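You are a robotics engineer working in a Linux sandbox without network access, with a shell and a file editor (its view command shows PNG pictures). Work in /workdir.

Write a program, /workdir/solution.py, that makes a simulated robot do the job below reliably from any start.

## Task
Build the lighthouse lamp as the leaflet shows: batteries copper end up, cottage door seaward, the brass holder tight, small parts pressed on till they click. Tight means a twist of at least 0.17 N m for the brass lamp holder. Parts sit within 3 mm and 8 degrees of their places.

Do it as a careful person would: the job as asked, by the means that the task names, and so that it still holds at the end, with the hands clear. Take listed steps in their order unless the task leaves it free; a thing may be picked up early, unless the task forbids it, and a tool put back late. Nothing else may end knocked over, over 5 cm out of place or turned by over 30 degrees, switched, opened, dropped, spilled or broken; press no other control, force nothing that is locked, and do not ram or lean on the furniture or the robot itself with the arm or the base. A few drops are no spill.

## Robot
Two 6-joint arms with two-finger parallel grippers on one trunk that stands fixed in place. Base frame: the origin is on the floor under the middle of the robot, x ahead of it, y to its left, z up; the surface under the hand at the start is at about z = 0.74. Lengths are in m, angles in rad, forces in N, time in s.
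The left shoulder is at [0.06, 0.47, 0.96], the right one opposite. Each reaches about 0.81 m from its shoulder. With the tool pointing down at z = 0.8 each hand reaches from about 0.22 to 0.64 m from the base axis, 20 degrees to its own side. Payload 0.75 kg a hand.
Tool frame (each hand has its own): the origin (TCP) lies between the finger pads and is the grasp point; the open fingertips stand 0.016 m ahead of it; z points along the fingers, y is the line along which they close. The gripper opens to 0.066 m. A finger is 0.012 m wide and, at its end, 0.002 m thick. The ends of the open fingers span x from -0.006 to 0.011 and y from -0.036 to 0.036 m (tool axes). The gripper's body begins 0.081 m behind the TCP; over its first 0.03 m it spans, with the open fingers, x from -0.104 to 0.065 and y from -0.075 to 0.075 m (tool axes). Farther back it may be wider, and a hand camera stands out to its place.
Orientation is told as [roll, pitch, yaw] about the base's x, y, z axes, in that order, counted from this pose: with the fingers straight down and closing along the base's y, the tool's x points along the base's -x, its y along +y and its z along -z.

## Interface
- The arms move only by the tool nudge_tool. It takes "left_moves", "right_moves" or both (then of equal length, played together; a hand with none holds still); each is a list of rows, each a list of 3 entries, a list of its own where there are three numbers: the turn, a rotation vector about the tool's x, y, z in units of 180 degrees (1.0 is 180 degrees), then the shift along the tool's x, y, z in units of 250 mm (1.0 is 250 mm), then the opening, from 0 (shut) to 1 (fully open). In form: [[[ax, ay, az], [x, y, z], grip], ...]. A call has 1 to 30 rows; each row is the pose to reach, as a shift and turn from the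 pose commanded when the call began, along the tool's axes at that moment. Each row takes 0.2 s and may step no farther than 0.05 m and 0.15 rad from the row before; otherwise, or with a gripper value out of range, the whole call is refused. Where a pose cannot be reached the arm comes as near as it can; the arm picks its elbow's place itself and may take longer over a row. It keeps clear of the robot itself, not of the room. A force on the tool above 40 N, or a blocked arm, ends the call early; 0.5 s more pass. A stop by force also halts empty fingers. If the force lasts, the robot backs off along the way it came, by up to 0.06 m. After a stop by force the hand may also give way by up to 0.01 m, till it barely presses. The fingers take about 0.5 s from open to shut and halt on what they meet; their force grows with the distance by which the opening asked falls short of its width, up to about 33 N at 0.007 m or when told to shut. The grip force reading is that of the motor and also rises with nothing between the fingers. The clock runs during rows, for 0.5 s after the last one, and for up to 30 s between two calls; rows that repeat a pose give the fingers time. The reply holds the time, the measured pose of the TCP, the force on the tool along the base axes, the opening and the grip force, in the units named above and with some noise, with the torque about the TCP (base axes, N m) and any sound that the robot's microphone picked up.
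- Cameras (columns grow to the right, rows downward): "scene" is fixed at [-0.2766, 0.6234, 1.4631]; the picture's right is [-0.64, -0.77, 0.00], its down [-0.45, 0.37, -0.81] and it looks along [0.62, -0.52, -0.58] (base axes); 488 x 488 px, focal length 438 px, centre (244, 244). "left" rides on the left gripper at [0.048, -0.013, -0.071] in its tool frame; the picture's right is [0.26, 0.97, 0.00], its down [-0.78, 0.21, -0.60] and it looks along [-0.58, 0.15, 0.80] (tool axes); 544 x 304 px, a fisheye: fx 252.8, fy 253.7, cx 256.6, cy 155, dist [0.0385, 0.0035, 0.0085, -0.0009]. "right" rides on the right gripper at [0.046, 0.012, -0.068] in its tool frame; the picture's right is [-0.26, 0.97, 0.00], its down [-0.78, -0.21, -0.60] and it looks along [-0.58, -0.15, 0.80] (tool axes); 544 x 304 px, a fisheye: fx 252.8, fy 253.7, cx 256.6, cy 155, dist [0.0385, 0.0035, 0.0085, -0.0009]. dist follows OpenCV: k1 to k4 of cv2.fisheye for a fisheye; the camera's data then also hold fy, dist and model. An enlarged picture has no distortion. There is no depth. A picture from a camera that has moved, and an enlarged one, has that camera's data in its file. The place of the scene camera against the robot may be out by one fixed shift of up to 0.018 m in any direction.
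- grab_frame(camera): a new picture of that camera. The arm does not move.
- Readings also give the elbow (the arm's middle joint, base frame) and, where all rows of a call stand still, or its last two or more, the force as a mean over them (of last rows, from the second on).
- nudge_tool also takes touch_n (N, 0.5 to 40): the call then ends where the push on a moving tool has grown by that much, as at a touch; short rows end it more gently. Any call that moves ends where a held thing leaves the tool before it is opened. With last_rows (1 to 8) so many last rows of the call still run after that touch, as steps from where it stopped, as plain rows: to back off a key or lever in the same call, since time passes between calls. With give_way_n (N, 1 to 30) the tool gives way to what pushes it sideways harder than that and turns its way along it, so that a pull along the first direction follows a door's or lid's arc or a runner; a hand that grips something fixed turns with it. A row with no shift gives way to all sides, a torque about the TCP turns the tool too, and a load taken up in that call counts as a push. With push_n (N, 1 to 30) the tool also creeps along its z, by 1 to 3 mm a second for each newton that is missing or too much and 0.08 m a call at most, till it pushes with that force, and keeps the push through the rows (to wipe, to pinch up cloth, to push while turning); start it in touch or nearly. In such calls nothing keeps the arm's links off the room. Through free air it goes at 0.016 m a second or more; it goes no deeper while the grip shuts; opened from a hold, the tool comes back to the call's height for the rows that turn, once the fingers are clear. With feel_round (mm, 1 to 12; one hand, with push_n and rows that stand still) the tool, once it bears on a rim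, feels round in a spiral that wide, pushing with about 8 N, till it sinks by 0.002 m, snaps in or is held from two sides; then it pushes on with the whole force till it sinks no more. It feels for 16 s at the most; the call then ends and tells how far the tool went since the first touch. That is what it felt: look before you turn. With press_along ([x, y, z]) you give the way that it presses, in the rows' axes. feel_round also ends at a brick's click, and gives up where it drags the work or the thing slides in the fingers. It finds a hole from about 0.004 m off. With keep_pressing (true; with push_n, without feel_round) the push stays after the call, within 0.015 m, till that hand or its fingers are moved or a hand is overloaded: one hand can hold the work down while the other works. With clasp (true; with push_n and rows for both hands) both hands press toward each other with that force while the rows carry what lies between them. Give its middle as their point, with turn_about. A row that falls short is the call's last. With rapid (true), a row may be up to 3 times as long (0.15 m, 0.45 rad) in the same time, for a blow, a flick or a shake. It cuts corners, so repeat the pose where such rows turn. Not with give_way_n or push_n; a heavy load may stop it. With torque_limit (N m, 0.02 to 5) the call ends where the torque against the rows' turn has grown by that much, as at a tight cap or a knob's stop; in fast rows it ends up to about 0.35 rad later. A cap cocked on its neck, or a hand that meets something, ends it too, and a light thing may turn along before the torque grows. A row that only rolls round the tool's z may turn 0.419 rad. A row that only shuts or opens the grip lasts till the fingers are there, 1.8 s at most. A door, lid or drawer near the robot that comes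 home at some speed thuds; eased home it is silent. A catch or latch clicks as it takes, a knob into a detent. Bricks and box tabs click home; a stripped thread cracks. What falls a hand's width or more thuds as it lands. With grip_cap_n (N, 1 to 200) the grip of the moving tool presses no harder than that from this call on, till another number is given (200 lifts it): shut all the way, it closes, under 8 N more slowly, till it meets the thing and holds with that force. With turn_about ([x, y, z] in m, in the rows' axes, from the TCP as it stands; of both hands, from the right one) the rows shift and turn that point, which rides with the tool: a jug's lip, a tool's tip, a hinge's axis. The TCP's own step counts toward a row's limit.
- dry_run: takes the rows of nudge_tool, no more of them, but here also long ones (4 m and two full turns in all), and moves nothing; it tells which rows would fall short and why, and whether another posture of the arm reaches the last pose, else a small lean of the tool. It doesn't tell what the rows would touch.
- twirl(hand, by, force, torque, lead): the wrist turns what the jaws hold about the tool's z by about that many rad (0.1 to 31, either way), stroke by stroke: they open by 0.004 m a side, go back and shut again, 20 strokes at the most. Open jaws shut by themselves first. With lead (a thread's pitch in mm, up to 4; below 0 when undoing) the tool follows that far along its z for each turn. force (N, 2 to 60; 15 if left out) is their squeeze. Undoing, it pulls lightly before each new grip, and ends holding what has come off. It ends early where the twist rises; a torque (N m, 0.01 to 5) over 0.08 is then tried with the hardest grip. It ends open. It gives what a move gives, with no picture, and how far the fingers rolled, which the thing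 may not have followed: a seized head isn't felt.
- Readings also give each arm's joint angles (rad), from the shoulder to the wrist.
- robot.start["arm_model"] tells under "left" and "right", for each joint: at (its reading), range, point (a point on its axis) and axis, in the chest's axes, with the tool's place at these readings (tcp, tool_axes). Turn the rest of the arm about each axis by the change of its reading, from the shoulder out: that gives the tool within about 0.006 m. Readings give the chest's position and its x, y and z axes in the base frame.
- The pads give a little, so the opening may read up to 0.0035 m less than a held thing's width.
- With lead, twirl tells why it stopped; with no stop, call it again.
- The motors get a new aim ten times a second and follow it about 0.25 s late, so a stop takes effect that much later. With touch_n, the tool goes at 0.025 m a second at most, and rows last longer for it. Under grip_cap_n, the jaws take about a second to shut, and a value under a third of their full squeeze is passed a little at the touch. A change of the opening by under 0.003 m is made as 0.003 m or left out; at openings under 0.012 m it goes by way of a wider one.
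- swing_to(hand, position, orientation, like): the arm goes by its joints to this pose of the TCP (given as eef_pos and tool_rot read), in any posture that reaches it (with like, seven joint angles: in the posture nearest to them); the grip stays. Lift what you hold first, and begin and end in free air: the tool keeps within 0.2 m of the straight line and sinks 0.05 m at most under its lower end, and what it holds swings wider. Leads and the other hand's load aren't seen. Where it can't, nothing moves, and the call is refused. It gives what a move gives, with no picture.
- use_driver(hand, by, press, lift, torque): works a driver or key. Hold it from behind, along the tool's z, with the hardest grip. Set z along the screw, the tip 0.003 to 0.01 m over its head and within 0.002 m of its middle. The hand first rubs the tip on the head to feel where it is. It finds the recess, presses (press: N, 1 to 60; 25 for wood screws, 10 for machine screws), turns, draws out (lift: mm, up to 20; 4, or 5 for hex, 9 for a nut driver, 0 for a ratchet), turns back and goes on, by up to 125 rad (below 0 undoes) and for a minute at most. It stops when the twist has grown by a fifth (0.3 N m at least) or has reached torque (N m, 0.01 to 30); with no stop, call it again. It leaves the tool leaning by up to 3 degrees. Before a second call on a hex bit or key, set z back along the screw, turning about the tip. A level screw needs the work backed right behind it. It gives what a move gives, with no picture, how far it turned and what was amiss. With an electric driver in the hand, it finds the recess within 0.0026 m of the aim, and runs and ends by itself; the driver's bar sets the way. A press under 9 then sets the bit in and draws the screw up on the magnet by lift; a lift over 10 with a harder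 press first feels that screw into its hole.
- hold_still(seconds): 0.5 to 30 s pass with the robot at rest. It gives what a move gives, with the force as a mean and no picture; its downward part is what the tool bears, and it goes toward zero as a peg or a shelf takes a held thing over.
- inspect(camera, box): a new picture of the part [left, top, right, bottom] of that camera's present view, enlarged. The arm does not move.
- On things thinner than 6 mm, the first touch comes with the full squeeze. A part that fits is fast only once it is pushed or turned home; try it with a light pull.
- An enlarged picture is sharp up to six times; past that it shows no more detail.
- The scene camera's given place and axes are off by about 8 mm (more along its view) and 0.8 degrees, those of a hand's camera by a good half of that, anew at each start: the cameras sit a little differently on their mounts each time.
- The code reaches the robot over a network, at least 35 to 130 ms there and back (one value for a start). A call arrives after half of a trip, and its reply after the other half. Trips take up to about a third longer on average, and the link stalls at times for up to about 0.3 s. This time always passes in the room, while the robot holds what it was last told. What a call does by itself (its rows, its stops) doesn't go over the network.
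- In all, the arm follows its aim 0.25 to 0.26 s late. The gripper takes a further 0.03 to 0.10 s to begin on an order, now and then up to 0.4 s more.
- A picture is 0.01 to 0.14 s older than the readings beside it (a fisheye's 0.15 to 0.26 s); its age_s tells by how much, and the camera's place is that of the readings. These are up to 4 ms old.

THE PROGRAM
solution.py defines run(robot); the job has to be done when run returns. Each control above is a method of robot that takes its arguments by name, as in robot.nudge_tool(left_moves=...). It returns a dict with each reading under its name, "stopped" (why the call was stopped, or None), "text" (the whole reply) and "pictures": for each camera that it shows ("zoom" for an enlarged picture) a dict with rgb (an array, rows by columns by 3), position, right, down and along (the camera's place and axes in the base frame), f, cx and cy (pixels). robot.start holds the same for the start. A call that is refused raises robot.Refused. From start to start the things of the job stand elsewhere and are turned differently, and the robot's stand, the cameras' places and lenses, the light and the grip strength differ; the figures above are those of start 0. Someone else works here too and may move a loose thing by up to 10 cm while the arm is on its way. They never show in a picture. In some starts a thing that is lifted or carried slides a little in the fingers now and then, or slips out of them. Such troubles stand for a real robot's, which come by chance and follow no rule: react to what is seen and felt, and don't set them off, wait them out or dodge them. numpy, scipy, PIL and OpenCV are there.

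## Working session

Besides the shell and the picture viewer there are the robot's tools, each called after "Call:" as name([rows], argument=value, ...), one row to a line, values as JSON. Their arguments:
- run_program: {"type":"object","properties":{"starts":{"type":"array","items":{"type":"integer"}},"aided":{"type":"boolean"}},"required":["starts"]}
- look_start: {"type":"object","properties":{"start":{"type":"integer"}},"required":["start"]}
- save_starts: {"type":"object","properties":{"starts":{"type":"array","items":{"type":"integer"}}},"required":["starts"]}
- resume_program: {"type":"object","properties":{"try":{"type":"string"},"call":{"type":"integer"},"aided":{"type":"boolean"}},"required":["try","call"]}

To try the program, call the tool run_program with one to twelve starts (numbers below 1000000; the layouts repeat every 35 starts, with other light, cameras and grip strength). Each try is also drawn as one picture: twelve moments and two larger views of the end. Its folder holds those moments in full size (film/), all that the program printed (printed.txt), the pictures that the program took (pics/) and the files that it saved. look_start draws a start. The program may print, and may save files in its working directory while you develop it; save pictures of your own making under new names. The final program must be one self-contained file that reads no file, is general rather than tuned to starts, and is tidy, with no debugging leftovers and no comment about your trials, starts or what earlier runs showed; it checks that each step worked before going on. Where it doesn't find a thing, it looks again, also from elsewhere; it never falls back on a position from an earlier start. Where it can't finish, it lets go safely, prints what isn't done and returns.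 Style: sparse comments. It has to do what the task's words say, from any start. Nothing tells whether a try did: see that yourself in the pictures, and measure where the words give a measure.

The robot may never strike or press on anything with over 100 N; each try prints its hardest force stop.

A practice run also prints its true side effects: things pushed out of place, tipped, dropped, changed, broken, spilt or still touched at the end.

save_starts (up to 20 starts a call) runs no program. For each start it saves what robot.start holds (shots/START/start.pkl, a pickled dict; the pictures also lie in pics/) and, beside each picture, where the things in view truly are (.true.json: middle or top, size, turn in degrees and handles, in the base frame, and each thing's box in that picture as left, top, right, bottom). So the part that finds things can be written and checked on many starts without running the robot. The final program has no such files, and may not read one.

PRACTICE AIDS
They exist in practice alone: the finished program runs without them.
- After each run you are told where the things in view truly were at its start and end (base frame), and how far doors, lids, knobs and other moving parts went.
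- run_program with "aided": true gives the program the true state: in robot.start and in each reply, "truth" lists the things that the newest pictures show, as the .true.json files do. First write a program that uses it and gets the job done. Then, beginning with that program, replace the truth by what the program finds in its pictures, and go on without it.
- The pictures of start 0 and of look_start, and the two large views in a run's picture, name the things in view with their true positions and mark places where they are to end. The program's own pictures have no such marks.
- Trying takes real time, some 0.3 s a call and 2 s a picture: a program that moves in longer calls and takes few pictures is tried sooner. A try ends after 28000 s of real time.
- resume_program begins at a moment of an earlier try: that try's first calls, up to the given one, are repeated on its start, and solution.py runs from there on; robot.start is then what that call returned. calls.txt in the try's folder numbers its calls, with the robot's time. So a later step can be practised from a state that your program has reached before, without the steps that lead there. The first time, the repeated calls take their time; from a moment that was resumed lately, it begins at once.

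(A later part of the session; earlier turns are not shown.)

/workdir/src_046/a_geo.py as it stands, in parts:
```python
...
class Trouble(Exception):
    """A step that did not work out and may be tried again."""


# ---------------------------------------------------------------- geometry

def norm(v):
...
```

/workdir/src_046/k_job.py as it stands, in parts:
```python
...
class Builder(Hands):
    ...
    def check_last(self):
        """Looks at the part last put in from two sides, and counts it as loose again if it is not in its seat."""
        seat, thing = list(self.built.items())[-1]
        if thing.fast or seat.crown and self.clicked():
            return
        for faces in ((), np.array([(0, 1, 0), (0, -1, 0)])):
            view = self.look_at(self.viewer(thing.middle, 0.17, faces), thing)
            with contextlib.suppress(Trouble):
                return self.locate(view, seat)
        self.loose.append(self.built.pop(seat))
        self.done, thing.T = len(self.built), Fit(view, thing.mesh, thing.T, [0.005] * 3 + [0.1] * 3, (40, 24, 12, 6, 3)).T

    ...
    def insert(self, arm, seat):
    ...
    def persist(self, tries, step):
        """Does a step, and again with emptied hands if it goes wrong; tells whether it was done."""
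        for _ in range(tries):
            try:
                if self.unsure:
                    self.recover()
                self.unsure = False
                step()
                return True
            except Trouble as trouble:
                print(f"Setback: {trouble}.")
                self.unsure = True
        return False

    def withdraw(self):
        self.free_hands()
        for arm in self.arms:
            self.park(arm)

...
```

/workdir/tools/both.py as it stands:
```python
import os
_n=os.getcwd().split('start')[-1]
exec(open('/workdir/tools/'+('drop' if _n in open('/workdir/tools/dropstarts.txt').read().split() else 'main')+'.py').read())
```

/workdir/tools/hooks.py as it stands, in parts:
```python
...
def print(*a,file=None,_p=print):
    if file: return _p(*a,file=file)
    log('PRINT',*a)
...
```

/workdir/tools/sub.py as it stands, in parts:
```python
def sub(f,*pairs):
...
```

```bash
cd /workdir && cat src/i_survey.py src/h_plan.py
```

```text
# ---------------------------------------------------------------- getting to know the table

# The right hand's x, y, lean and turn for the pictures of its half of the table; the left hand's are mirrored.
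SWEEP = ((0.26, -0.55, 0, 1.4), (0.24, -0.46, 0, 0), (0.32, -0.46, 0, 0), (0.40, -0.46, 0, 0), (0.44, -0.46, 0.15, 0), (0.46, -0.46, 0.35, 0),
         (0.47, -0.46, 0.52, 0), (0.47, -0.15, 0.52, 0), (0.46, -0.15, 0.35, 0), (0.44, -0.15, 0.15, 0), (0.40, -0.15, 0, 0),
         (0.32, -0.15, 0, 0), (0.24, -0.15, 0, 0), (0.26, -0.2, 0, 1.4), (0.26, -0.1, 0, -1.4), (0.26, -0.35, 0, -1.4))


def fit_mount(arm, views):
    """Finds the camera's place on the hand from the fingers, which are what stays dark in all pictures."""
    clean = np.sort(np.stack([view.rgb for view in views]), 0)[-3]
    grey = cv2.GaussianBlur(clean.mean(2), (0, 0), 1.5)
    outline = np.dstack([(grey > 0.5 * np.percentile(grey, 80)) * 150 + 20] * 3).astype(np.uint8)
    lens, T = dict(f=views[0].f, cx=views[0].c[0] + 0.5, cy=views[0].c[1] + 0.5), np.eye(4)
    for rgb, reaches in ((outline, (60, 40, 20, 10, 5)), (clean, (5, 3, 3))):
        T = Fit(View(dict(lens, rgb=rgb), arm.told_mount), finger_mesh(views[0].width), np.eye(4), [0.005] * 3 + [0.012] * 3, reaches, T).T
    arm.mount = inv(T) @ arm.told_mount
    arm.wood = np.median(np.concatenate([view.rgb[:150].reshape(-1, 3)[::7] for view in views]), 0)


def spot_base(view):
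    """The base's rough pose by its land and sea, with the evidence for it."""
    P = FLOOR_PLAN[::2, ::2] + UP * (DECK - TABLE)
    u = view.pixel(P)
    seen = view.sample(np.dstack([view.evidence["land"], view.evidence["sea"]]), u)
    seen = np.maximum(seen, 0) * view.inside(u)[..., None]
    grid, best = np.dstack(np.meshgrid(*[np.arange(-35, 36) * 2 * GRID] * 2)), (0, None)
    if seen.sum((0, 1)).min() > 60:
        for yaw in np.radians(np.arange(0, 360, 7.5)):
            x, y = np.moveaxis(grid @ rot_z(yaw)[:2, :2] / MM, -1, 0)
            slab = (np.abs(x) < 67) & (np.abs(y) < 104)
            land = slab & (x > -22) & (np.hypot(x - ROD[0], y - ROD[1]) > 35) & ((np.abs(x - CELLS[0]) > 20) | (np.abs(y - CELLS[1]) > 34))
            match = cv2.matchTemplate(seen, np.dstack([land, slab & (x < -28)]).astype(np.float32) * 2 - 0.5, cv2.TM_CCORR)
            i, j = np.unravel_index(match.argmax(), match.shape)
            if match[i, j] > best[0]:
                best = (match[i, j], pose([*P[i + 35, j + 35, :2], TABLE], rot_z(yaw)))
    return best


def sight_base(view, weight):
    """A list with the picture, the base's pose in its camera's frame and this weight, or an empty one."""
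    view.weigh_colours()
    evidence, T = spot_base(view)
    fit = evidence > 400 and Fit(view, BASE, T, [0.02] * 3 + [0.06] * 3, (24, 16, 10, 6, 3, 3))
    view.shed()
    return [(view, inv(view.T) @ fit.T, weight)] if fit and fit.score > 0.7 and fit.count > 120 else []


def calibrate(arms, sightings):
    """Finds the joints' offsets, the cameras' places and the base's pose from the base as seen in many postures."""
    def misfit(x):
        base, out = pose([x[0], x[1], TABLE], rot_z(x[2])), []
        for arm, (offsets, step) in zip(arms, x[3:].reshape(2, 2, 6)):
            out += [offsets / 0.05, step / ([0.0005] * 3 + [0.003] * 3)]
            out += [gap(arm.forward(view.read + offsets) @ moved(arm.mount, step) @ seen, base) / ([0.0003] * 3 + [0.0015] * 3) * weight
                    for view, seen, weight in sightings if view.arm is arm]
        return np.concatenate(out)

    rough = sightings[-1][0].T @ sightings[-1][1]
    x = least_squares(misfit, np.r_[rough[:2, 3], yaw_of(rough), np.zeros(24)], loss="soft_l1", f_scale=2).x
    for arm, (offsets, step) in zip(arms, x[3:].reshape(2, 2, 6)):
        arm.offsets, arm.mount = offsets, moved(arm.mount, step)
    return pose([x[0], x[1], TABLE], rot_z(x[2]))


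def from_above(views, images):
    """The mean of one image for each picture, laid on the table, and how many pictures show each spot."""
    total, count = np.zeros((2, *FLOOR_PLAN.shape[:2]))
    for view, image in zip(views, images):
        u = view.pixel(FLOOR_PLAN)
        seen = view.inside(u) & (view.sample(view.free, u) > 0)
        total, count = total + seen * view.sample(image.astype(np.float32), u), count + seen
    return total / np.maximum(count, 1), count


def find_leaflet(views):
    """The leaflet's pose from the foot of the largest white patch."""
    white = from_above(views, [view.white for view in views])[0] > 0.6
    white &= on_table(FLOOR_PLAN) & (FLOOR_PLAN[..., 0] > 0.45) & (np.abs(FLOOR_PLAN[..., 1]) < 0.55)
    _, labels, stats, _ = cv2.connectedComponentsWithStats(cv2.morphologyEx(white.astype(np.uint8), cv2.MORPH_CLOSE, disc(3)))
    if stats[1:, 4].max(initial=0) < 4000:
        return None
    patch = labels == 1 + stats[1:, 4].argmax()
    rows = np.flatnonzero(patch.any(1))
    x, y = FLOOR_PLAN[rows, patch[rows].argmax(1), :2].T
    slope, foot = theilslopes(x, y, method="joint")[:2]
    near = x < foot + slope * y + 0.03
    middle = (y[near].min() + y[near].max()) / 2
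    return pose([foot + slope * middle, middle, TABLE], rot_z(-math.atan(slope)))


class Room:
    """What is known of the table, and the arms' ways about it."""

    def __init__(self, robot):
        self.sounds = []
        self.arms = [Arm(robot, hand, self.sounds) for hand in ("left", "right")]
        self.base, self.fixed, self.loose, self.built, self.sweeps = None, [], [], {}, 0
        self.ground = np.where(FLOOR_PLAN[..., 0] < 0.68, TABLE + 0.165, TABLE + 0.3)
        self.foreign = np.zeros(self.ground.shape, bool)
        self.bare, self.cached, self.lost, self.refuted, self.upset = None, None, None, [], set()

    def solids(self, skip=None):
        return [*self.fixed, *([] if self.base is None else [(BASE, self.base)]),
                *((thing.mesh, thing.T) for thing in [*self.loose, *self.built.values()] if thing is not skip)]

    def heights(self, skip=None):
        solids = self.solids(skip)
        key = b"".join(T.tobytes() for _, T in solids), id(self.ground)
        if not self.cached or self.cached[0] != key:
            self.cached = key, Heights(self.ground, solids)
        return self.cached[1]

    def wanted(self):
        """How many of each kind are still to be found on the table."""
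        return {kind: kind.count - sum(seat.kind is kind for seat in self.built) for kind in KINDS.values()}

    def missing(self):
        return [kind for kind, count in self.wanted().items() if kind.width and sum(thing.kind is kind for thing in self.loose) < count]

    def doubts(self, thing):
        """How often a sighting like this one has come to nothing, and once more if it lies off the free table."""
        return sum(same(thing, other) and abs(thing.tilt - other.tilt) < 0.5 for other in self.refuted) + int(self.foreign[tuple(cell(thing.middle)[::-1])])

    def rests(self, kinds):
        """The ways in which these kinds may lie; those that have gone missing once may have fallen."""
        return {kind: kind.rests[:None if kind in self.upset else kind.usual] for kind in kinds}

    def travel(self, arm, goal):
        for other in self.arms:
            if other is not arm:
                self.park(other)
        self.move(arm, goal)

    def move(self, arm, goal):
        load = finger_points(max(arm.width, arm.opening))
        if arm.held:
            load = np.vstack([load, apply(arm.hold, arm.held.mesh.V)])
        arm.sync()
        path = self.heights().route(arm, goal, load)
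        if path is None:
            raise Trouble(f"the {arm.hand} arm has no free way")
        arm.follow(path)

    def park(self, arm):
        rest = pose([0.25, 0.6 * arm.side, 1.05], DOWN_TOOL)
        if norm(arm.tool[:3, 3] - rest[:3, 3]) > 0.05:
            self.move(arm, arm.inverse(rest))

    def viewer(self, point, distance, faces=()):
        """Takes the handiest free arm to where its camera sees the point."""
        options = [(cost + (arm.tool[1, 3] * arm.side > 0.55), k, q) for k, arm in enumerate(self.arms) if not arm.held
                   for scale in (1, 1.4, 2) for q, cost in zip(*view_poses(arm, self.heights(), point, distance * scale, faces))
                   for cost in [cost + 2 * scale]]
        if not options:
            raise Trouble("no camera can get a view")
        _, k, q = min(options, key=lambda option: option[0])
        self.travel(self.arms[k], q)
        return self.arms[k]

    def sweep(self, arm, shift=0.0):
        """Pictures of the arm's half of the table."""
        views = []
        for x, y, lean, turn in SWEEP:
            R = rot_y(-lean) @ rot_z(-(turn + 0.26) * arm.side) @ DOWN_TOOL
            q = arm.inverse(pose([x + shift / 3, (shift - y) * arm.side, 1.04], R))
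            if arm.room(q) > 0 and self.heights().round_arm(arm, q) > 0.015:
                self.travel(arm, q)
                views.append(arm.look())
        return views

    def survey(self):
        views, sightings = [], []
        for arm in self.arms:
            arm.sync()
        for arm in self.arms:
            views += self.sweep(arm)
            fit_mount(arm, [view for view in views if view.arm is arm])
        for view in views:
            sightings += sight_base(view.arm.aim(view), 0.5)
        if not sightings:
            raise Trouble("the base is not to be seen")
        middle = np.median([(view.T @ seen)[:3, 3] for view, seen, _ in sightings], 0) + UP * 0.03
        for arm in self.arms[::-1]:
            for q in self.varied_postures(arm, middle):
                self.travel(arm, q)
                sightings += sight_base(arm.look(middle, 0.16), 1.0)
        self.base = calibrate(self.arms, sightings)
        leaflet = find_leaflet([view.arm.aim(view) for view in views])
        self.fixed = [] if leaflet is None else [(LEAFLET, leaflet)]
        self.take_stock(views)
        if not self.missing():
            free = self.bare | (Heights(FLOOR_PLAN[..., 2], self.solids()[len(self.fixed):]).grown[..., 4] > TABLE + MM)
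            self.foreign = cv2.morphologyEx(free.astype(np.uint8), cv2.MORPH_OPEN, disc(20)) == 0

    def varied_postures(self, arm, point, count=7):
        options = np.vstack([view_poses(arm, self.heights(), point, distance, short=distance)[0] for distance in (0.27, 0.33)])
        chosen = [options[np.linalg.norm(options - arm.joints, axis=1).argmin()]]
        while len(chosen) < count:
            apart = np.linalg.norm((options[:, None] - chosen) * (2, 1.5, 1, 1, 1.5, 0.7), axis=2).min(1)
            chosen.append(options[apart.argmax()])
        return sorted(chosen, key=lambda q: q[3] + q[5])

    def take_stock(self, views):
        sightings, self.loose, self.fixed = [], [], [solid for solid in self.fixed if solid[0] is LEAFLET]
        for view in views:
            view.weigh_colours()
            view.ignore(self.solids())
            sightings.append(spot_things(view, self.rests(KINDS.values())))
            view.shed()
        things = choose(sightings, self.wanted(), self.doubts)
        self.fixed += [(thing.mesh, thing.T) for thing in things if thing.kind.name == "rack"]
        self.loose = [thing for thing in things if thing.kind.name != "rack"]
        for view in views:
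            view.ignore(self.solids(), 7)
        bare, count = from_above(views, [view.bare for view in views])
        self.bare = ((bare > 0.5) | (count == 0)) & (cv2.morphologyEx((bare > 0.5).astype(np.uint8), cv2.MORPH_CLOSE, disc(30)) > 0)
        unknown = (bare < 0.2) & (count > 0) & (FLOOR_PLAN[..., 0] > 0.3) & (Heights(FLOOR_PLAN[..., 2], self.solids()).grown[..., 4] < TABLE + 0.04)
        clutter = cv2.morphologyEx(unknown.astype(np.uint8), cv2.MORPH_OPEN, disc(5))
        self.ground = TABLE + np.maximum(0.03 * clutter, 0.025 * (FLOOR_PLAN[..., 0] < 0.17))


# ---------------------------------------------------------------- planning grips

BACK_OFF = pose([0, 0, -0.045])
PITCHES = np.radians(np.arange(-180, 180, 7.5))
DEPTHS = (0.006, 0.0095, 0.0125)


def holds_of(kind, tilt=0.0):
    """The poses that a part may have in the fingers; one that lies upside down may be taken by the very tips."""
    return np.array([pose([0.004, 0, depth], rot_y(pitch)) @ pose(-kind.grip) @ spin(flip) for pitch in PITCHES
                     for depth in DEPTHS + (0.016,) * (tilt > 3) for flip in (0, math.pi)[:1 + (kind.name == "cottage")]])


def spins_of(kind, T):
    """The poses of a part that are as good as T."""
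    if kind.turns:
        return T @ spin(np.array([0, math.pi][:1 + (kind.name != "cottage")]))
    if abs(T[2, 2]) > 0.98:
        return T @ spin(np.radians(np.arange(0, 360, 10)))
    return T @ spin(math.atan2(T[2, 1], T[2, 0]) + np.array([0, math.pi]))


def stance_costs(arm, heights, tools, opening, rise=0.025, back_off=True):
    """What it costs to grip or let go at each tool pose, and to come and go; infinite where it cannot be done."""
    T, costs = tools.reshape(-1, 4, 4), np.full(tools.shape[:-2], np.inf)
    k = np.flatnonzero(T[:, 2, 2] < -0.3)
    q = arm.inverse(np.stack([T[k], T[k] @ BACK_OFF if back_off else T[k], shifted(T[k], UP * rise)]))
    room = arm.room(q).min(0)
    keep = (room > 0.02) & (np.abs(q - q[0]).max((0, 2)) < 0.9)
    k, q, room = k[keep], q[:, keep], room[keep]
    fingers = heights.round_hand(arm, q[0], finger_points(opening))
    keep = fingers > 0.001
    k, q, room, fingers = k[keep], q[:, keep], room[keep], fingers[keep]
    body = heights.round_arm(arm, q[:1 + back_off]).min(0, initial=1)
    lean = np.arccos(np.clip(-T[k, 2, 2], -1, 1))
    cost = (lean / 0.7) ** 2 + 0.1 / (room + 0.05) + ((0.02 - body) / 0.01) ** 2 + 0.0015 / fingers + 0.1 / q[0, :, 4] ** 2
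    costs.flat[k] = np.where(body > 0.004, cost, np.inf)
    return costs


def gape(kind):
    return min(kind.width + 0.018, OPEN)


def slack(kind):
    return min(kind.width + 0.009, OPEN)


class Stop:
    """A pose at which a part is picked up or put down, with the best tool pose and its cost for each arm and hold."""

    def __init__(self, arms, heights, kind, T, holds, opening, rise=0.025, back_off=True):
        self.T, tools = T, spins_of(kind, T) @ inv(holds)[:, None]
        costs = np.array([stance_costs(arm, heights, tools, opening, rise, back_off) for arm in arms])
        self.costs, self.tools = costs.min(2), tools[np.arange(len(holds)), costs.argmin(2)]
        self.settled = self


def pick_up(arms, heights, thing):
    return Stop(arms, heights, thing.kind, thing.T, holds_of(thing.kind, thing.tilt), gape(thing.kind), rise_over(heights, thing.kind, thing.T))


def rise_over(heights, kind, T):
    """How far above this pose the part is clear of all that lies under it."""
    i = cell(apply(T, np.vstack([kind.mesh.V * (k, k, 1) for k in (0, 0.5, 1)])))
    return max(heights.grown[i[:, 1], i[:, 0], 3].max() - apply(T, kind.mesh.V)[:, 2].min(), 0.01) + 0.014


def view_poses(arm, heights, point, distance, faces=(), short=0.06):
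    """Joint angles from which the hand's camera sees the point, with their costs; best from one of these directions, if given."""
    R = rot_z(np.radians(np.arange(0, 360, 15)))[:, None] @ rot_y(-np.radians(np.arange(-30, 50, 10))) @ DOWN_TOOL
    R = R.reshape(-1, 3, 3)
    sight = R @ unit([-0.42, 0.11 * arm.side, 0.9])
    T = pose(point - sight * distance - R @ arm.mount[:3, 3], R)
    q = arm.inverse(T)
    keep = (arm.room(q) > 0.03) & heights.in_sight(point - sight * distance, np.broadcast_to(point, sight.shape), short)
    q, sight = q[keep], sight[keep]
    keep = np.minimum(heights.round_arm(arm, q), heights.round_hand(arm, q, finger_points(OPEN))) > 0.015
    q, sight = q[keep], sight[keep]
    odd = (np.arccos(-sight[:, 2]) - 0.5) ** 2
    if len(faces):
        odd = 4 * np.min([1 + sight @ unit(face + UP * 0.8) for face in faces], 0)
    return q, 4 * odd + 0.3 * np.linalg.norm((q - arm.joints) * (1, 1, 1, 0.5, 0.5, 0.5), axis=1)


def alike(kind, T, near):
    """The pose that looks like T and is turned most like near."""
    if kind.name in REVERSIBLE and T[:3, 2] @ near[:3, 2] < 0:
        T = T @ kind.flip
    M = T[:3, :3].T @ near[:3, :3]
    turn = math.atan2(M[1, 0] - M[0, 1], M[0, 0] + M[1, 1])
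    return T @ spin(round(turn / math.pi) * math.pi if kind.turns else turn)


def halts(arms, heights, thing, holds, spots):
    """Ways to put a part down in between: upright, as it lies, halfway up from upside down, or let go at its tip."""
    kind, stops = thing.kind, []
    tilts = [tilt for tilt in kind.tilts if tilt == 0 or abs(abs(tilt) - thing.tilt) < 0.15 or tilt < 2.4 < thing.tilt]
    for spot in spots:
        first = len(stops)
        for tilt in tilts + [kind.tip] * (kind.tip > 0 and thing.tilt > 1):
            for R in kind.headings(rot_y(tilt))[::2]:
                stops.append(Stop(arms, heights, kind, kind.resting(spot, R), holds, gape(kind)))
                stops[-1].settled = stops[first if 0 < tilt == kind.tip else -1]
    return stops


def plan(arms, heights, thing, goal, spots):
    """The first leg of the cheapest way to the goal, if there is one: the arm, its tool pose, and where to put the part down first."""
    kind, holds = thing.kind, holds_of(thing.kind, thing.tilt)
    shallow = 40 * (holds @ [*kind.grip, 1])[:, 2]
    stops = [pick_up(arms, heights, thing), Stop(arms, heights, kind, goal, holds, slack(kind), rise_over(heights, kind, goal), False)]
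    if not all(np.isfinite(stop.costs.min()) for stop in stops):
        return None
    if not (stops[0].costs + stops[1].costs).min() < 9:
        stops += halts(arms, heights, thing, holds, spots())
    hidden = np.maximum(holds[:, 0, 2] + 0.2, 0) ** 2 * 12
    into = np.array([(stop.costs + shallow + hidden * (1 if stop is stops[1] else 0.3)).ravel() for stop in stops])
    out_of = np.array([(stop.settled.costs + shallow).ravel() for stop in stops])
    legs = np.array([(costs + into).min(1) for costs in out_of]) + 4
    to_go = legs[:, 1]
    for _ in range(3):
        to_go = np.minimum(to_go, (legs + to_go)[:, 2:].min(1, initial=np.inf))
    to_go[:2] = np.inf, 0
    second = (legs[0] + to_go).argmin()
    if not np.isfinite(legs[0, second] + to_go[second]):
        return None
    k, hold = divmod((out_of[0] + into[second]).argmin(), len(holds))
    return arms[k], stops[0].tools[k, hold], None if second == 1 else stops[second]


def lays_of(thing):
    """The orientations to put a hauled part down in, the best first. Only one that has rolled over is turned."""
    kind = thing.kind
    rolled = kind.turns and (abs(thing.T[2, 1]) > 0.4 or thing.tilt > kind.tilts.max() + 2.4)
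    return [R @ rot_z(turn) for R in kind.rests for turn in (0, math.pi) if rolled] + [thing.T[:3, :3]]


def rough_grip(arms, heights, thing):
    """The cheapest grip of any sort on a part, if there is one: the arm, its tool pose and the opening. The heights include the part."""
    R = rot_z(np.radians(np.arange(0, 360, 10)))[:, None] @ rot_y(PITCHES[np.abs(PITCHES) < 1.1]) @ DOWN_TOOL
    kind, grips = thing.kind, [(k, *offset) for k in range(len(thing.kind.lugs)) for offset in [(0, d) for d in DEPTHS] + [(0.002, DEPTHS[-1])]]
    tools = np.vstack([pose(apply(thing.T, kind.lugs[k]) + UP * up, R) @ pose([-0.004, 0, -depth]) for k, up, depth in grips]).reshape(-1, 4, 4)
    lug, up, depth = np.repeat(grips, len(tools) // len(grips), 0).T
    along = (tools[:, :3, 1] @ thing.T[:3, 0 if kind.turns else 2]) ** 2
    askew = 4 * along * (1 - along)
    ups = (np.array(lays_of(thing)) @ thing.T[:3, :3].T)[:, 2] @ tools[:, :3, :3]
    later = (3 * np.arange(ups.shape[1]) + 40 * ups[..., 1] ** 2 + 80 * np.maximum(0.72 + ups[..., 2], 0)).min(1) * (ups.shape[1] > 1)
    extra = 3 * askew + (lug > 0) * (1 - along) + 100 * tools[:, 2, 3] + 3 * (up + depth) / kind.mesh.radius + later
    overlap = -heights.clearance(tools, finger_points(0))
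    keep = (overlap > 0) & ((askew < 0.2) | (not kind.turns and kind.width < 0.025))
    tools, extra, options = tools[keep], extra[keep] + 0.01 / overlap[keep], []
    for opening in [width * MM for width in range(26, kind.span + 1, 8)]:
        wide = heights.clearance(tools, finger_points(opening - 0.01 * (opening < OPEN))) > 0.001
        for arm in arms if wide.any() else ():
            costs = stance_costs(arm, heights, tools[wide], opening) + extra[wide] + 40 * opening
            options.append((costs.min(), arm, tools[wide][costs.argmin()], opening))
        tools, extra = tools[~wide], extra[~wide]
    best = min(options, key=lambda option: option[0], default=[np.inf])
    return best[1:] if np.isfinite(best[0]) else None


def tight_grip(arms, heights, thing):
    """As rough_grip, for a round part at the very limit of reach. The roomiest of many random grips are refined by small changes."""
    kind, chance, opening, options = thing.kind, np.random.default_rng(0), min(thing.kind.width + 0.014, OPEN), []
    low, high = np.array([[-4, -1.1, -0.35, -0.004, 0.0095], [4, 1.1, 0.35, 0.004, 0.0145]])
    for arm in () if kind.turns else arms:
        tries = chance.uniform(low, high, (8000, 5))
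        for spread in 0.08 * 0.8 ** np.arange(12):
            turn, pitch, roll, along, depth = tries.T
            R = rot_z(turn) @ rot_y(pitch) @ rot_about(0, roll) @ DOWN_TOOL
            tools = pose(apply(thing.T, kind.grip + np.outer(along, UP)), R) @ pose(-np.outer(depth, UP) - (0.004, 0, 0))
            q = arm.inverse(tools)
            margins = np.min([heights.round_hand(arm, q, finger_points(opening)), heights.round_arm(arm, q) - 0.003,
                              0.1 * arm.room(q), 0.03 * (0.35 - np.abs(R[:, :, 1] @ thing.T[:3, 2]))], 0)
            tries = np.repeat(tries[np.argsort(-margins)[:40]], 20, 0)
            tries = np.clip(tries + chance.normal(size=tries.shape) * spread * (2, 2, 1, 0.02, 0.01), low, high)
        options.append((margins.max(), arm, tools[margins.argmax()], opening))
    best = max(options, key=lambda option: option[0], default=[-1])
    return best[1:] if best[0] > -0.0005 else None
```

```bash
cd /workdir && cp -r src src_055 && python3 - <<'E'
import sys; sys.path.insert(0,'tools')
from sub import sub
sub('a_geo.py','''    """A step that did not work out and may be tried again."""
''','''    """A step that did not work out and may be tried again."""


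SETBACKS = (Trouble, ValueError, IndexError, ArithmeticError, cv2.error)
''')
sub('k_job.py','''            except Trouble as trouble:
                print(f"Setback''','''            except SETBACKS as trouble:
                print(f"Setback''','''            with contextlib.suppress(Trouble):
                return self.withdraw()''','''            with contextlib.suppress(*SETBACKS):
                return self.withdraw()''')
E
cmp solution.py tools/both.py; python3 tools/build.py solution.py; cat src/b_mesh.py src/c_parts.py
```

```text
2007 lines, longest 157
# ---------------------------------------------------------------- meshes

class Mesh:
    """Closed shells made of rings of points, and lines painted on them."""

    def __init__(self):
        self.V, self.F, self.paint = np.zeros((0, 3)), np.zeros((0, 3), int), np.zeros(0, str)
        self.lines, self.rough = np.zeros((0, 3, 3)), 0.00015

    def loft(self, rings, paints):
        """Rings run anticlockwise seen from +z and follow the outside upward."""
        n, first = len(rings[0]), len(self.V)
        paints = [paints] * len(rings) if isinstance(paints, str) else paints
        self.V = np.vstack([self.V, *rings])
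        i, j = np.arange(n), (np.arange(n) + 1) % n
        for k in range(len(rings) - 1):
            a, b = first + k * n, first + (k + 1) * n
            self.F = np.vstack([self.F, np.c_[a + i, a + j, b + j], np.c_[a + i, b + j, b + i]])
            self.paint = np.r_[self.paint, np.full(2 * n, paints[k])]
        return self

    def lathe(self, profile, paints, at=(0, 0), n=32):
        """The profile is r, z, r, z, ... in mm."""
        t = np.arange(n) * 2 * math.pi / n
        return self.loft([np.c_[at[0] + r * np.cos(t), at[1] + r * np.sin(t), np.full(n, z)] * MM
                          for r, z in np.reshape(profile, (-1, 2))], paints)

    def block(self, profile, paints, at=(0, 0)):
        """The profile is half length, half width, z, ... in mm."""
        return self.loft([np.array([[at[0] + a * i, at[1] + b * j, z] for i, j in ((1, -1), (1, 1), (-1, 1), (-1, -1))]) * MM
                          for a, b, z in np.reshape(profile, (-1, 3))], paints)

    def line(self, points, normal=UP):
        P = np.asarray(points, float) * MM
        self.lines = np.vstack([self.lines, np.stack([P[:-1], P[1:], np.broadcast_to(normal, P[1:].shape)], 1)])
        return self

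    def done(self, crease=0.6):
        self.V, index = np.unique(np.round(self.V, 6) + 0.0, axis=0, return_inverse=True)
        F = index.ravel()[self.F]
        N = np.cross(self.V[F[:, 1]] - self.V[F[:, 0]], self.V[F[:, 2]] - self.V[F[:, 0]])
        keep = np.linalg.norm(N, axis=1) > 1e-12
        self.F, self.paint = F[keep], self.paint[keep]
        self.N = N[keep] / np.linalg.norm(N[keep], axis=1)[:, None]
        owner = {(int(f[k]), int(f[(k + 1) % 3])): i for i, f in enumerate(self.F) for k in range(3)}
        E = np.array([(a, b, i, owner[b, a]) for (a, b), i in owner.items() if a < b and (b, a) in owner])
        bend = np.sum(self.N[E[:, 2]] * self.N[E[:, 3]], axis=1)
        painted = self.paint[E[:, 2]] != self.paint[E[:, 3]]
        keep = (bend < 0.99999) | painted
        self.E, self.sharp = E[keep], ((bend < math.cos(crease)) | painted)[keep]
        return self.measured()

    @staticmethod
    def joined(solids):
        mesh = Mesh()
        mesh.E, mesh.N, mesh.sharp = np.zeros((0, 4), int), np.zeros((0, 3)), np.zeros(0, bool)
        for part, T in solids:
            mesh.E = np.vstack([mesh.E, part.E + np.repeat([len(mesh.V), len(mesh.F)], 2)])
            mesh.F, mesh.V = np.vstack([mesh.F, part.F + len(mesh.V)]), np.vstack([mesh.V, apply(T, part.V)])
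            mesh.N, mesh.sharp, mesh.paint = np.vstack([mesh.N, part.N @ T[:3, :3].T]), np.r_[mesh.sharp, part.sharp], np.r_[mesh.paint, part.paint]
            mesh.lines = np.vstack([mesh.lines, part.lines @ T[:3, :3].T + np.outer((1, 1, 0), T[:3, 3])])
        return mesh.measured()

    def measured(self):
        self.middle = (self.V.min(0) + self.V.max(0)) / 2
        self.radius = np.linalg.norm(self.V - self.middle, axis=1).max()
        return self

    def facing(self, eye):
        return np.sum(self.N * (eye - self.V[self.F[:, 0]]), axis=1) > 0

    def edges(self, eye):
        """Ends of the edges that show from the eye, with 1 for outlines and paint and less for creases."""
        front = self.facing(eye)
        a, b = front[self.E[:, 2]], front[self.E[:, 3]]
        keep = (a != b) | (a & self.sharp)
        E = self.E[keep]
        weight = np.where((a != b)[keep] | (self.paint[E[:, 2]] != self.paint[E[:, 3]]), 1.0, 0.4)
        L = self.lines[np.sum(self.lines[:, 2] * (eye - self.lines[:, 0]), axis=1) > 0]
        return (np.vstack([self.V[E[:, 0]], L[:, 0]]), np.vstack([self.V[E[:, 1]], L[:, 1]]),
                np.concatenate([weight, np.ones(len(L))]))

    def cast(self, eye, rays):
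        """For each ray the multiple of it at which it first meets the mesh, and that face."""
        depth, face = np.full(len(rays), np.inf), np.zeros(len(rays), int)
        to = self.middle - eye
        near = np.flatnonzero(np.linalg.norm(np.cross(rays, to), axis=1) < self.radius * np.linalg.norm(rays, axis=1))
        front = np.flatnonzero(self.facing(eye))
        if len(near) and len(front):
            a, b, c = (self.V[self.F[front, k]] - eye for k in range(3))
            D = rays[near]
            i, j = np.nonzero((D @ np.cross(a, b).T <= 0) & (D @ np.cross(b, c).T <= 0) & (D @ np.cross(c, a).T <= 0))
            N = self.N[front[j]]
            t = np.sum(N * a[j], axis=1) / np.minimum(np.sum(N * D[i], axis=1), -1e-12)
            order = np.argsort(-t)
            depth[near[i[order]]], face[near[i[order]]] = t[order], front[j[order]]
        return depth, face


# ---------------------------------------------------------------- the kit

def finger_mesh(width):
    mesh = Mesh()
    for side in (1, -1):
        rings = []
        for x0, x1, y0, y1, z in ((-24, 25, 6, 29, -47), (-15.8, 16.8, 4, 20.35, -25), (-1.05, 8.9, -0.07, 1.58, 16.1)):
            a, b = sorted(side * (width / MM / 2 + y) for y in (y0, y1))
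            rings.append(np.array([[x1, a, z], [x1, b, z], [x0, b, z], [x0, a, z]]) * MM)
        mesh.loft([np.tile(rings[0].mean(0), (4, 1)), *rings, np.tile(rings[-1].mean(0), (4, 1))], "black")
    return mesh.done()


def circle(x, y, r, z):
    t = np.linspace(0, 2 * math.pi, 25)
    return np.c_[x + r * np.cos(t), y + r * np.sin(t), np.full(25, z)]


ROD, CELLS, BUOY_PEG, BOAT_PEG = (18, 56), (24.15, -46), (-46, 12), (-43, -50)


def base_mesh():
    mesh = Mesh().block([0, 0, 2.5, 65.4, 102.5, 2.5, 67.4, 104.5, 4.5, 67.4, 104.5, 18.9, 67.3, 104.4, 19.4,
                         66.5, 103.6, 21.1, 64.4, 101.5, 22, 0, 0, 22], ["sand"] * 4 + ["land"] * 3)
    mesh.lathe([0, 21.9, 34.6, 21.9, 34.6, 27, 24.1, 27, 24.1, 31.8, 0, 31.8], "stone", ROD)
    mesh.lathe([0, 31.7, 2.8, 31.7, 2.8, 159.4, 1.8, 160.4, 0, 160.4], "brass", ROD, 16)
    mesh.block([0, 0, 21.9, 20.45, 34.4, 21.9, 20.45, 34.4, 38, 0, 0, 38], "black", CELLS)
    for k in (-22, 0, 22):
        mesh.line(circle(CELLS[0], CELLS[1] + k, 7.57, 38))
    for peg in (BUOY_PEG, BOAT_PEG):
        mesh.lathe([0, 21.9, 2.65, 21.9, 2.65, 28.8, 0, 28.8], "brass", peg, 12)
    y = np.linspace(-101, 101, 61)
    mesh.line(np.c_[-21.5 - 2.05 * np.sin(y * math.pi / 35), y, np.full(61, 22)])
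    mesh.line(np.c_[-28.55 - 1.64 * np.cos(y * math.pi / 26.25 - 0.32), y, np.full(61, 22)])
    return mesh.done(0.9)


def ring_mesh(r, paint):
    return Mesh().lathe([8, 6, r - 4.2, 6, r - 4.2, 0, r, 0, r - 2, 22, r - 6.5, 22, r - 6.5, 26, r - 8.5, 28, 8, 28, 8, 6], paint).done()


def cottage_mesh():
    return Mesh().block([34.7, 20.7, 0, 39, 25, 0, 39, 25, 58.6, 34.7, 20.7, 58.6, 34.7, 20.7, 0], ["white"] * 3 + ["any"]).done()


def roof_mesh():
    mesh = Mesh().block([0, 0, 0, 34, 20, 0, 34, 20, 7.3, 43, 27.9, 7.3, 43, 27.9, 15.3, 43, 8, 29.4, 0, 0, 29.4], "slate")
    return mesh.lathe([0, 29.3, 2.85, 29.3, 2.85, 37, 0, 37], "brass", n=12).done(0.5)


def dome_mesh():
    mesh = Mesh().lathe([0, 0, 15.5, 0, 17.3, 2, 17.3, 7, 25.1, 7, 25.1, 16, 17, 25, 6.8, 30, 0, 30], "red")
    return mesh.lathe([0, 29.9, 3, 29.9, 3, 37.2, 2.2, 38, 0, 38], "brass", n=12).done()


def holder_mesh():
    mesh = lathe([3, 0, 9, 0, 9, 9, 11.8, 9, 11.8, 22, 5.6, 22, 4.4, 20.8, 4.4, 13, 3, 13, 3, 0], "brass")
    mesh.rough = 0.0004
    return mesh


def boat_mesh():
    half = np.array([[30.5, 1], [17, 9], [0, 11.4], [-17, 9], [-30.5, 1]])
    plans = [np.c_[np.vstack([half, -half]) * k, np.full(10, z)] * MM for k, z in ((0, 0), (0.79, 0), (1, 14.2), (0, 14.2))]
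    return Mesh().loft(plans, "blue").block([0, 0, 14.1, 8.7, 6.8, 14.1, 8.7, 6.8, 20.8, 0, 0, 20.8], "white").done()


def rack_mesh():
    mesh = Mesh().block([0, 0, 0, 89, 24.5, 0, 89, 24.5, 14.5, 0, 0, 14.5], "any")
    for x, r in ((-65, 7.5), (-21.5, 7.5), (22, 7.5), (65, 4.7)):
        mesh.lathe([r, 14.5, r, 14.6, 0, 14.6], "hole", (x, 0), 16)
    return mesh.done()


def lathe(profile, paints):
    return Mesh().lathe(profile, paints, n=24).done()


def leaflet_mesh():
    z = np.arange(0, 265, 11)
    rings = [np.array([[0.58 * h + x, y, h] for x, y in ((12, -213), (12, 213), (-3, 213), (-3, -213))]) * MM for h in z]
    return Mesh().loft([rings[0] * (1, 0, 1), *rings, rings[-1] * (1, 0, 1)], "any").done()


class Kind:
    """A sort of part: its shape, the paint it is spotted by, and the height and width of its grip in mm.
    It is laid out at one of its tilts; after a fall it may also rest at one of its falls, or rolled onto a flank.
    Let go at a tilt of tip, it drops upright. turns counts the turns about its axis that look alike, 0 for any.
    lugs are further points at which it can be taken just to move it, with the fingers no more than span apart."""

    def __init__(self, name, mesh, paint, grip=(0, 0), tilts=(0,), falls=(), rolls=(), tip=0, turns=0, count=1, lugs=(), span=66):
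        self.name, self.mesh, self.paint, self.turns, self.count = name, mesh, paint, turns, count
        self.tilts, self.usual, self.tip, self.size = np.radians([*tilts, *falls]), len(tilts), math.radians(tip), mesh.V.max(0)
        self.rests = np.vstack([rot_y(self.tilts), rot_about(0, np.radians(rolls))])
        self.leans = [rot_y(tilt) @ rot_z(turn) for tilt in np.radians(np.arange(20, 180, 20))
                      for turn in np.linspace(0, math.pi, math.ceil(7 * math.sin(tilt)) if turns else 1, endpoint=False)]
        self.grip, self.width, self.span = UP * grip[0] * MM, grip[1] * MM, span
        self.lugs = np.array([self.grip, mesh.middle, *(np.array(lug) * MM for lug in lugs)])
        self.flip = pose(UP * self.size[2], rot_y(math.pi))

    def resting(self, xy, R, level=TABLE):
        return pose([*(xy[:2] - (R @ self.mesh.middle)[:2]), level - (self.mesh.V @ R[2]).min()], R)

    def headings(self, R):
        """An orientation in all its turns about the vertical that look different."""
        turns = self.turns if abs(R[2, 2]) > 0.999 else 1
        return rot_z(np.arange(24 // turns if turns else 1) * math.pi / 12) @ R


BASE, LEAFLET = base_mesh(), leaflet_mesh()
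KINDS = {kind.name: kind for kind in [
    Kind("battery", lathe([0, 0, 7, 0, 7, 33, 7, 48.3, 2.4, 48.3, 2.4, 50, 0, 50], ["navy"] * 2 + ["copper"] * 2 + ["any"] * 2),
         "navy", (33, 14), (0, 90), count=3),
    Kind("buoy", lathe([0, 9, 3.4, 9, 3.4, 1.25, 4.65, 0, 10, 0, 10, 11, 4, 26, 3, 30, 0, 30], "yellow"), "brass", (7, 20), (0, 90, 110), tip=26),
    Kind("boat", boat_mesh(), "navy", (10, 22), rolls=(81, 125, 180), turns=2, lugs=[(0, 0, 20), (0, 0, 21)], span=50),
    Kind("cottage", cottage_mesh(), "white", (45, 50), falls=(90, -90), rolls=(90,), turns=2,
         lugs=[*itertools.product((37, -37), [0], (4.6, 54)), *itertools.product((33, -33), (19, -19), [29.3])]),
    Kind("roof", roof_mesh(), "slate", (13, 56), falls=(90, 169), rolls=(90, 139), turns=2, lugs=[(0, 0, 36)]),
    Kind("chimney", lathe([0, 9, 3.4, 9, 3.4, 1.2, 4.7, 0, 7.5, 0, 7.5, 18, 6.5, 20, 0, 20], "copper"), "copper", (11, 15), (0, 90)),
    *(Kind(f"ring {2 * r + 1}", ring_mesh(r, paint), paint, (13, 2 * r - 1), falls=(95, 180), tip=35)
      for r, paint in zip(range(29, 20, -2), itertools.cycle(("white", "red")))),
    Kind("gallery", lathe([4, 0, 21.3, 0, 28.1, 7, 28.1, 19, 23.5, 19, 21.7, 17, 21.7, 12, 4, 12, 4, 0], "black"), "black", (14, 56),
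         falls=(90, 180), tip=60),
    Kind("holder", holder_mesh(), "brass", (16, 24), falls=(90, 112, 180), tip=20),
    Kind("bulb", lathe([0, 0, 3, 0, 4, 1, 4, 8, 8, 8, 8, 17.8, 8, 23.7, 5.3, 28.5, 2.3, 29.8, 0, 29.8], ["any"] * 3 + ["white"] * 2 + ["cream"] * 4),
         "white", (17, 16), (90,)),
    Kind("glass", lathe([17.8, 0, 21.1, 0, 21.1, 4, 21.1, 50, 21.1, 54, 17.8, 54, 17.8, 50, 17.8, 4, 17.8, 0],
                        ["black", "black", "any", "black"] * 2), "black", (42, 42), falls=(90,)),
    Kind("dome", dome_mesh(), "red", (13, 50), falls=(90, 139), tip=45),
    Kind("finial", lathe([0, 9, 3.4, 9, 3.4, 1.2, 4.7, 0, 7, 0, 7, 10.8, 5.5, 15.1, 0.9, 20.5, 0, 20.5], "brass"), "brass", (8, 14), (0, 90),
         falls=(110,), tip=20),
    Kind("rack", rack_mesh(), "hole", turns=1)]}


# Parts whose outline is the same upside down, and what tells their ends apart: a mark's middle and normal, and a plain spot beside it.
REVERSIBLE = ("cottage", "chimney", "glass")
MARKS = {"cottage": ((0, -0.025, 0.012), (0, -1, 0), (0.016, -0.025, 0.01)), "chimney": ((0, 0, 0.0015), (0, 0, -1), (0, 0.0058, 0))}


class Thing:
    def __init__(self, kind, T, quality=0.0):
        self.kind, self.mesh, self.T, self.quality = kind, kind.mesh, T, quality
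        self.examined = self.ends_known = self.fast = False
        self.hauls_left, self.misses, self.eye, self.lay = 5, 0, None, T

    @property
    def middle(self):
        return apply(self.T, self.mesh.middle)

    @property
    def tilt(self):
        return angle(self.T[:3, 2], UP)


class Seat:
    """A part's place on the base, in mm, and the kind that carries it there. entry is the length of its close fit.
    A fit without a lead-in is started at a slant: above 0 for a plug, below 0 for a sleeve.
    For a part that clicks, crown is the opening at which the fingertips bear on its top, and the height of that."""

    def __init__(self, name, xy, z, entry, on=None, yaw=0.0, slant=0.0, crown=None):
        self.kind, self.T = KINDS[name], pose(np.array([*xy, z]) * MM, rot_z(yaw))
        self.entry, self.on, self.slant, self.crown = entry * MM, on, slant, crown


SEATS = [
    *(Seat("battery", (CELLS[0], CELLS[1] + k), 22, 16, slant=0.14) for k in (22, 0, -22)),
    Seat("buoy", BUOY_PEG, 22, 7, crown=(9, 24.7)),
    Seat("boat", BOAT_PEG, 22, 7, yaw=math.pi / 2, crown=(0, 20.8)),
    Seat("cottage", CELLS, 22, 16, yaw=-math.pi / 2, slant=-0.06),
    Seat("roof", CELLS, 73.3, 7.3, "cottage", yaw=-math.pi / 2, slant=0.06),
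    Seat("chimney", CELLS, 102.7, 7.6, "roof", crown=(0, 20)),
    *(Seat(f"ring {59 - 4 * k}", ROD, 28 + 22 * k, 6, f"ring {63 - 4 * k}") for k in range(5)),
    Seat("gallery", ROD, 138, 22.4),
    Seat("holder", ROD, 154, 6.4),
    Seat("bulb", ROD, 168, 8, "holder", crown=(10, 28.6)),
    Seat("glass", ROD, 150, 7, "gallery"),
    Seat("dome", ROD, 197, 7, "glass"),
    Seat("finial", ROD, 227, 8, "dome", crown=(6, 18))]
HOLDER = next(seat for seat in SEATS if seat.kind.name == "holder")
```

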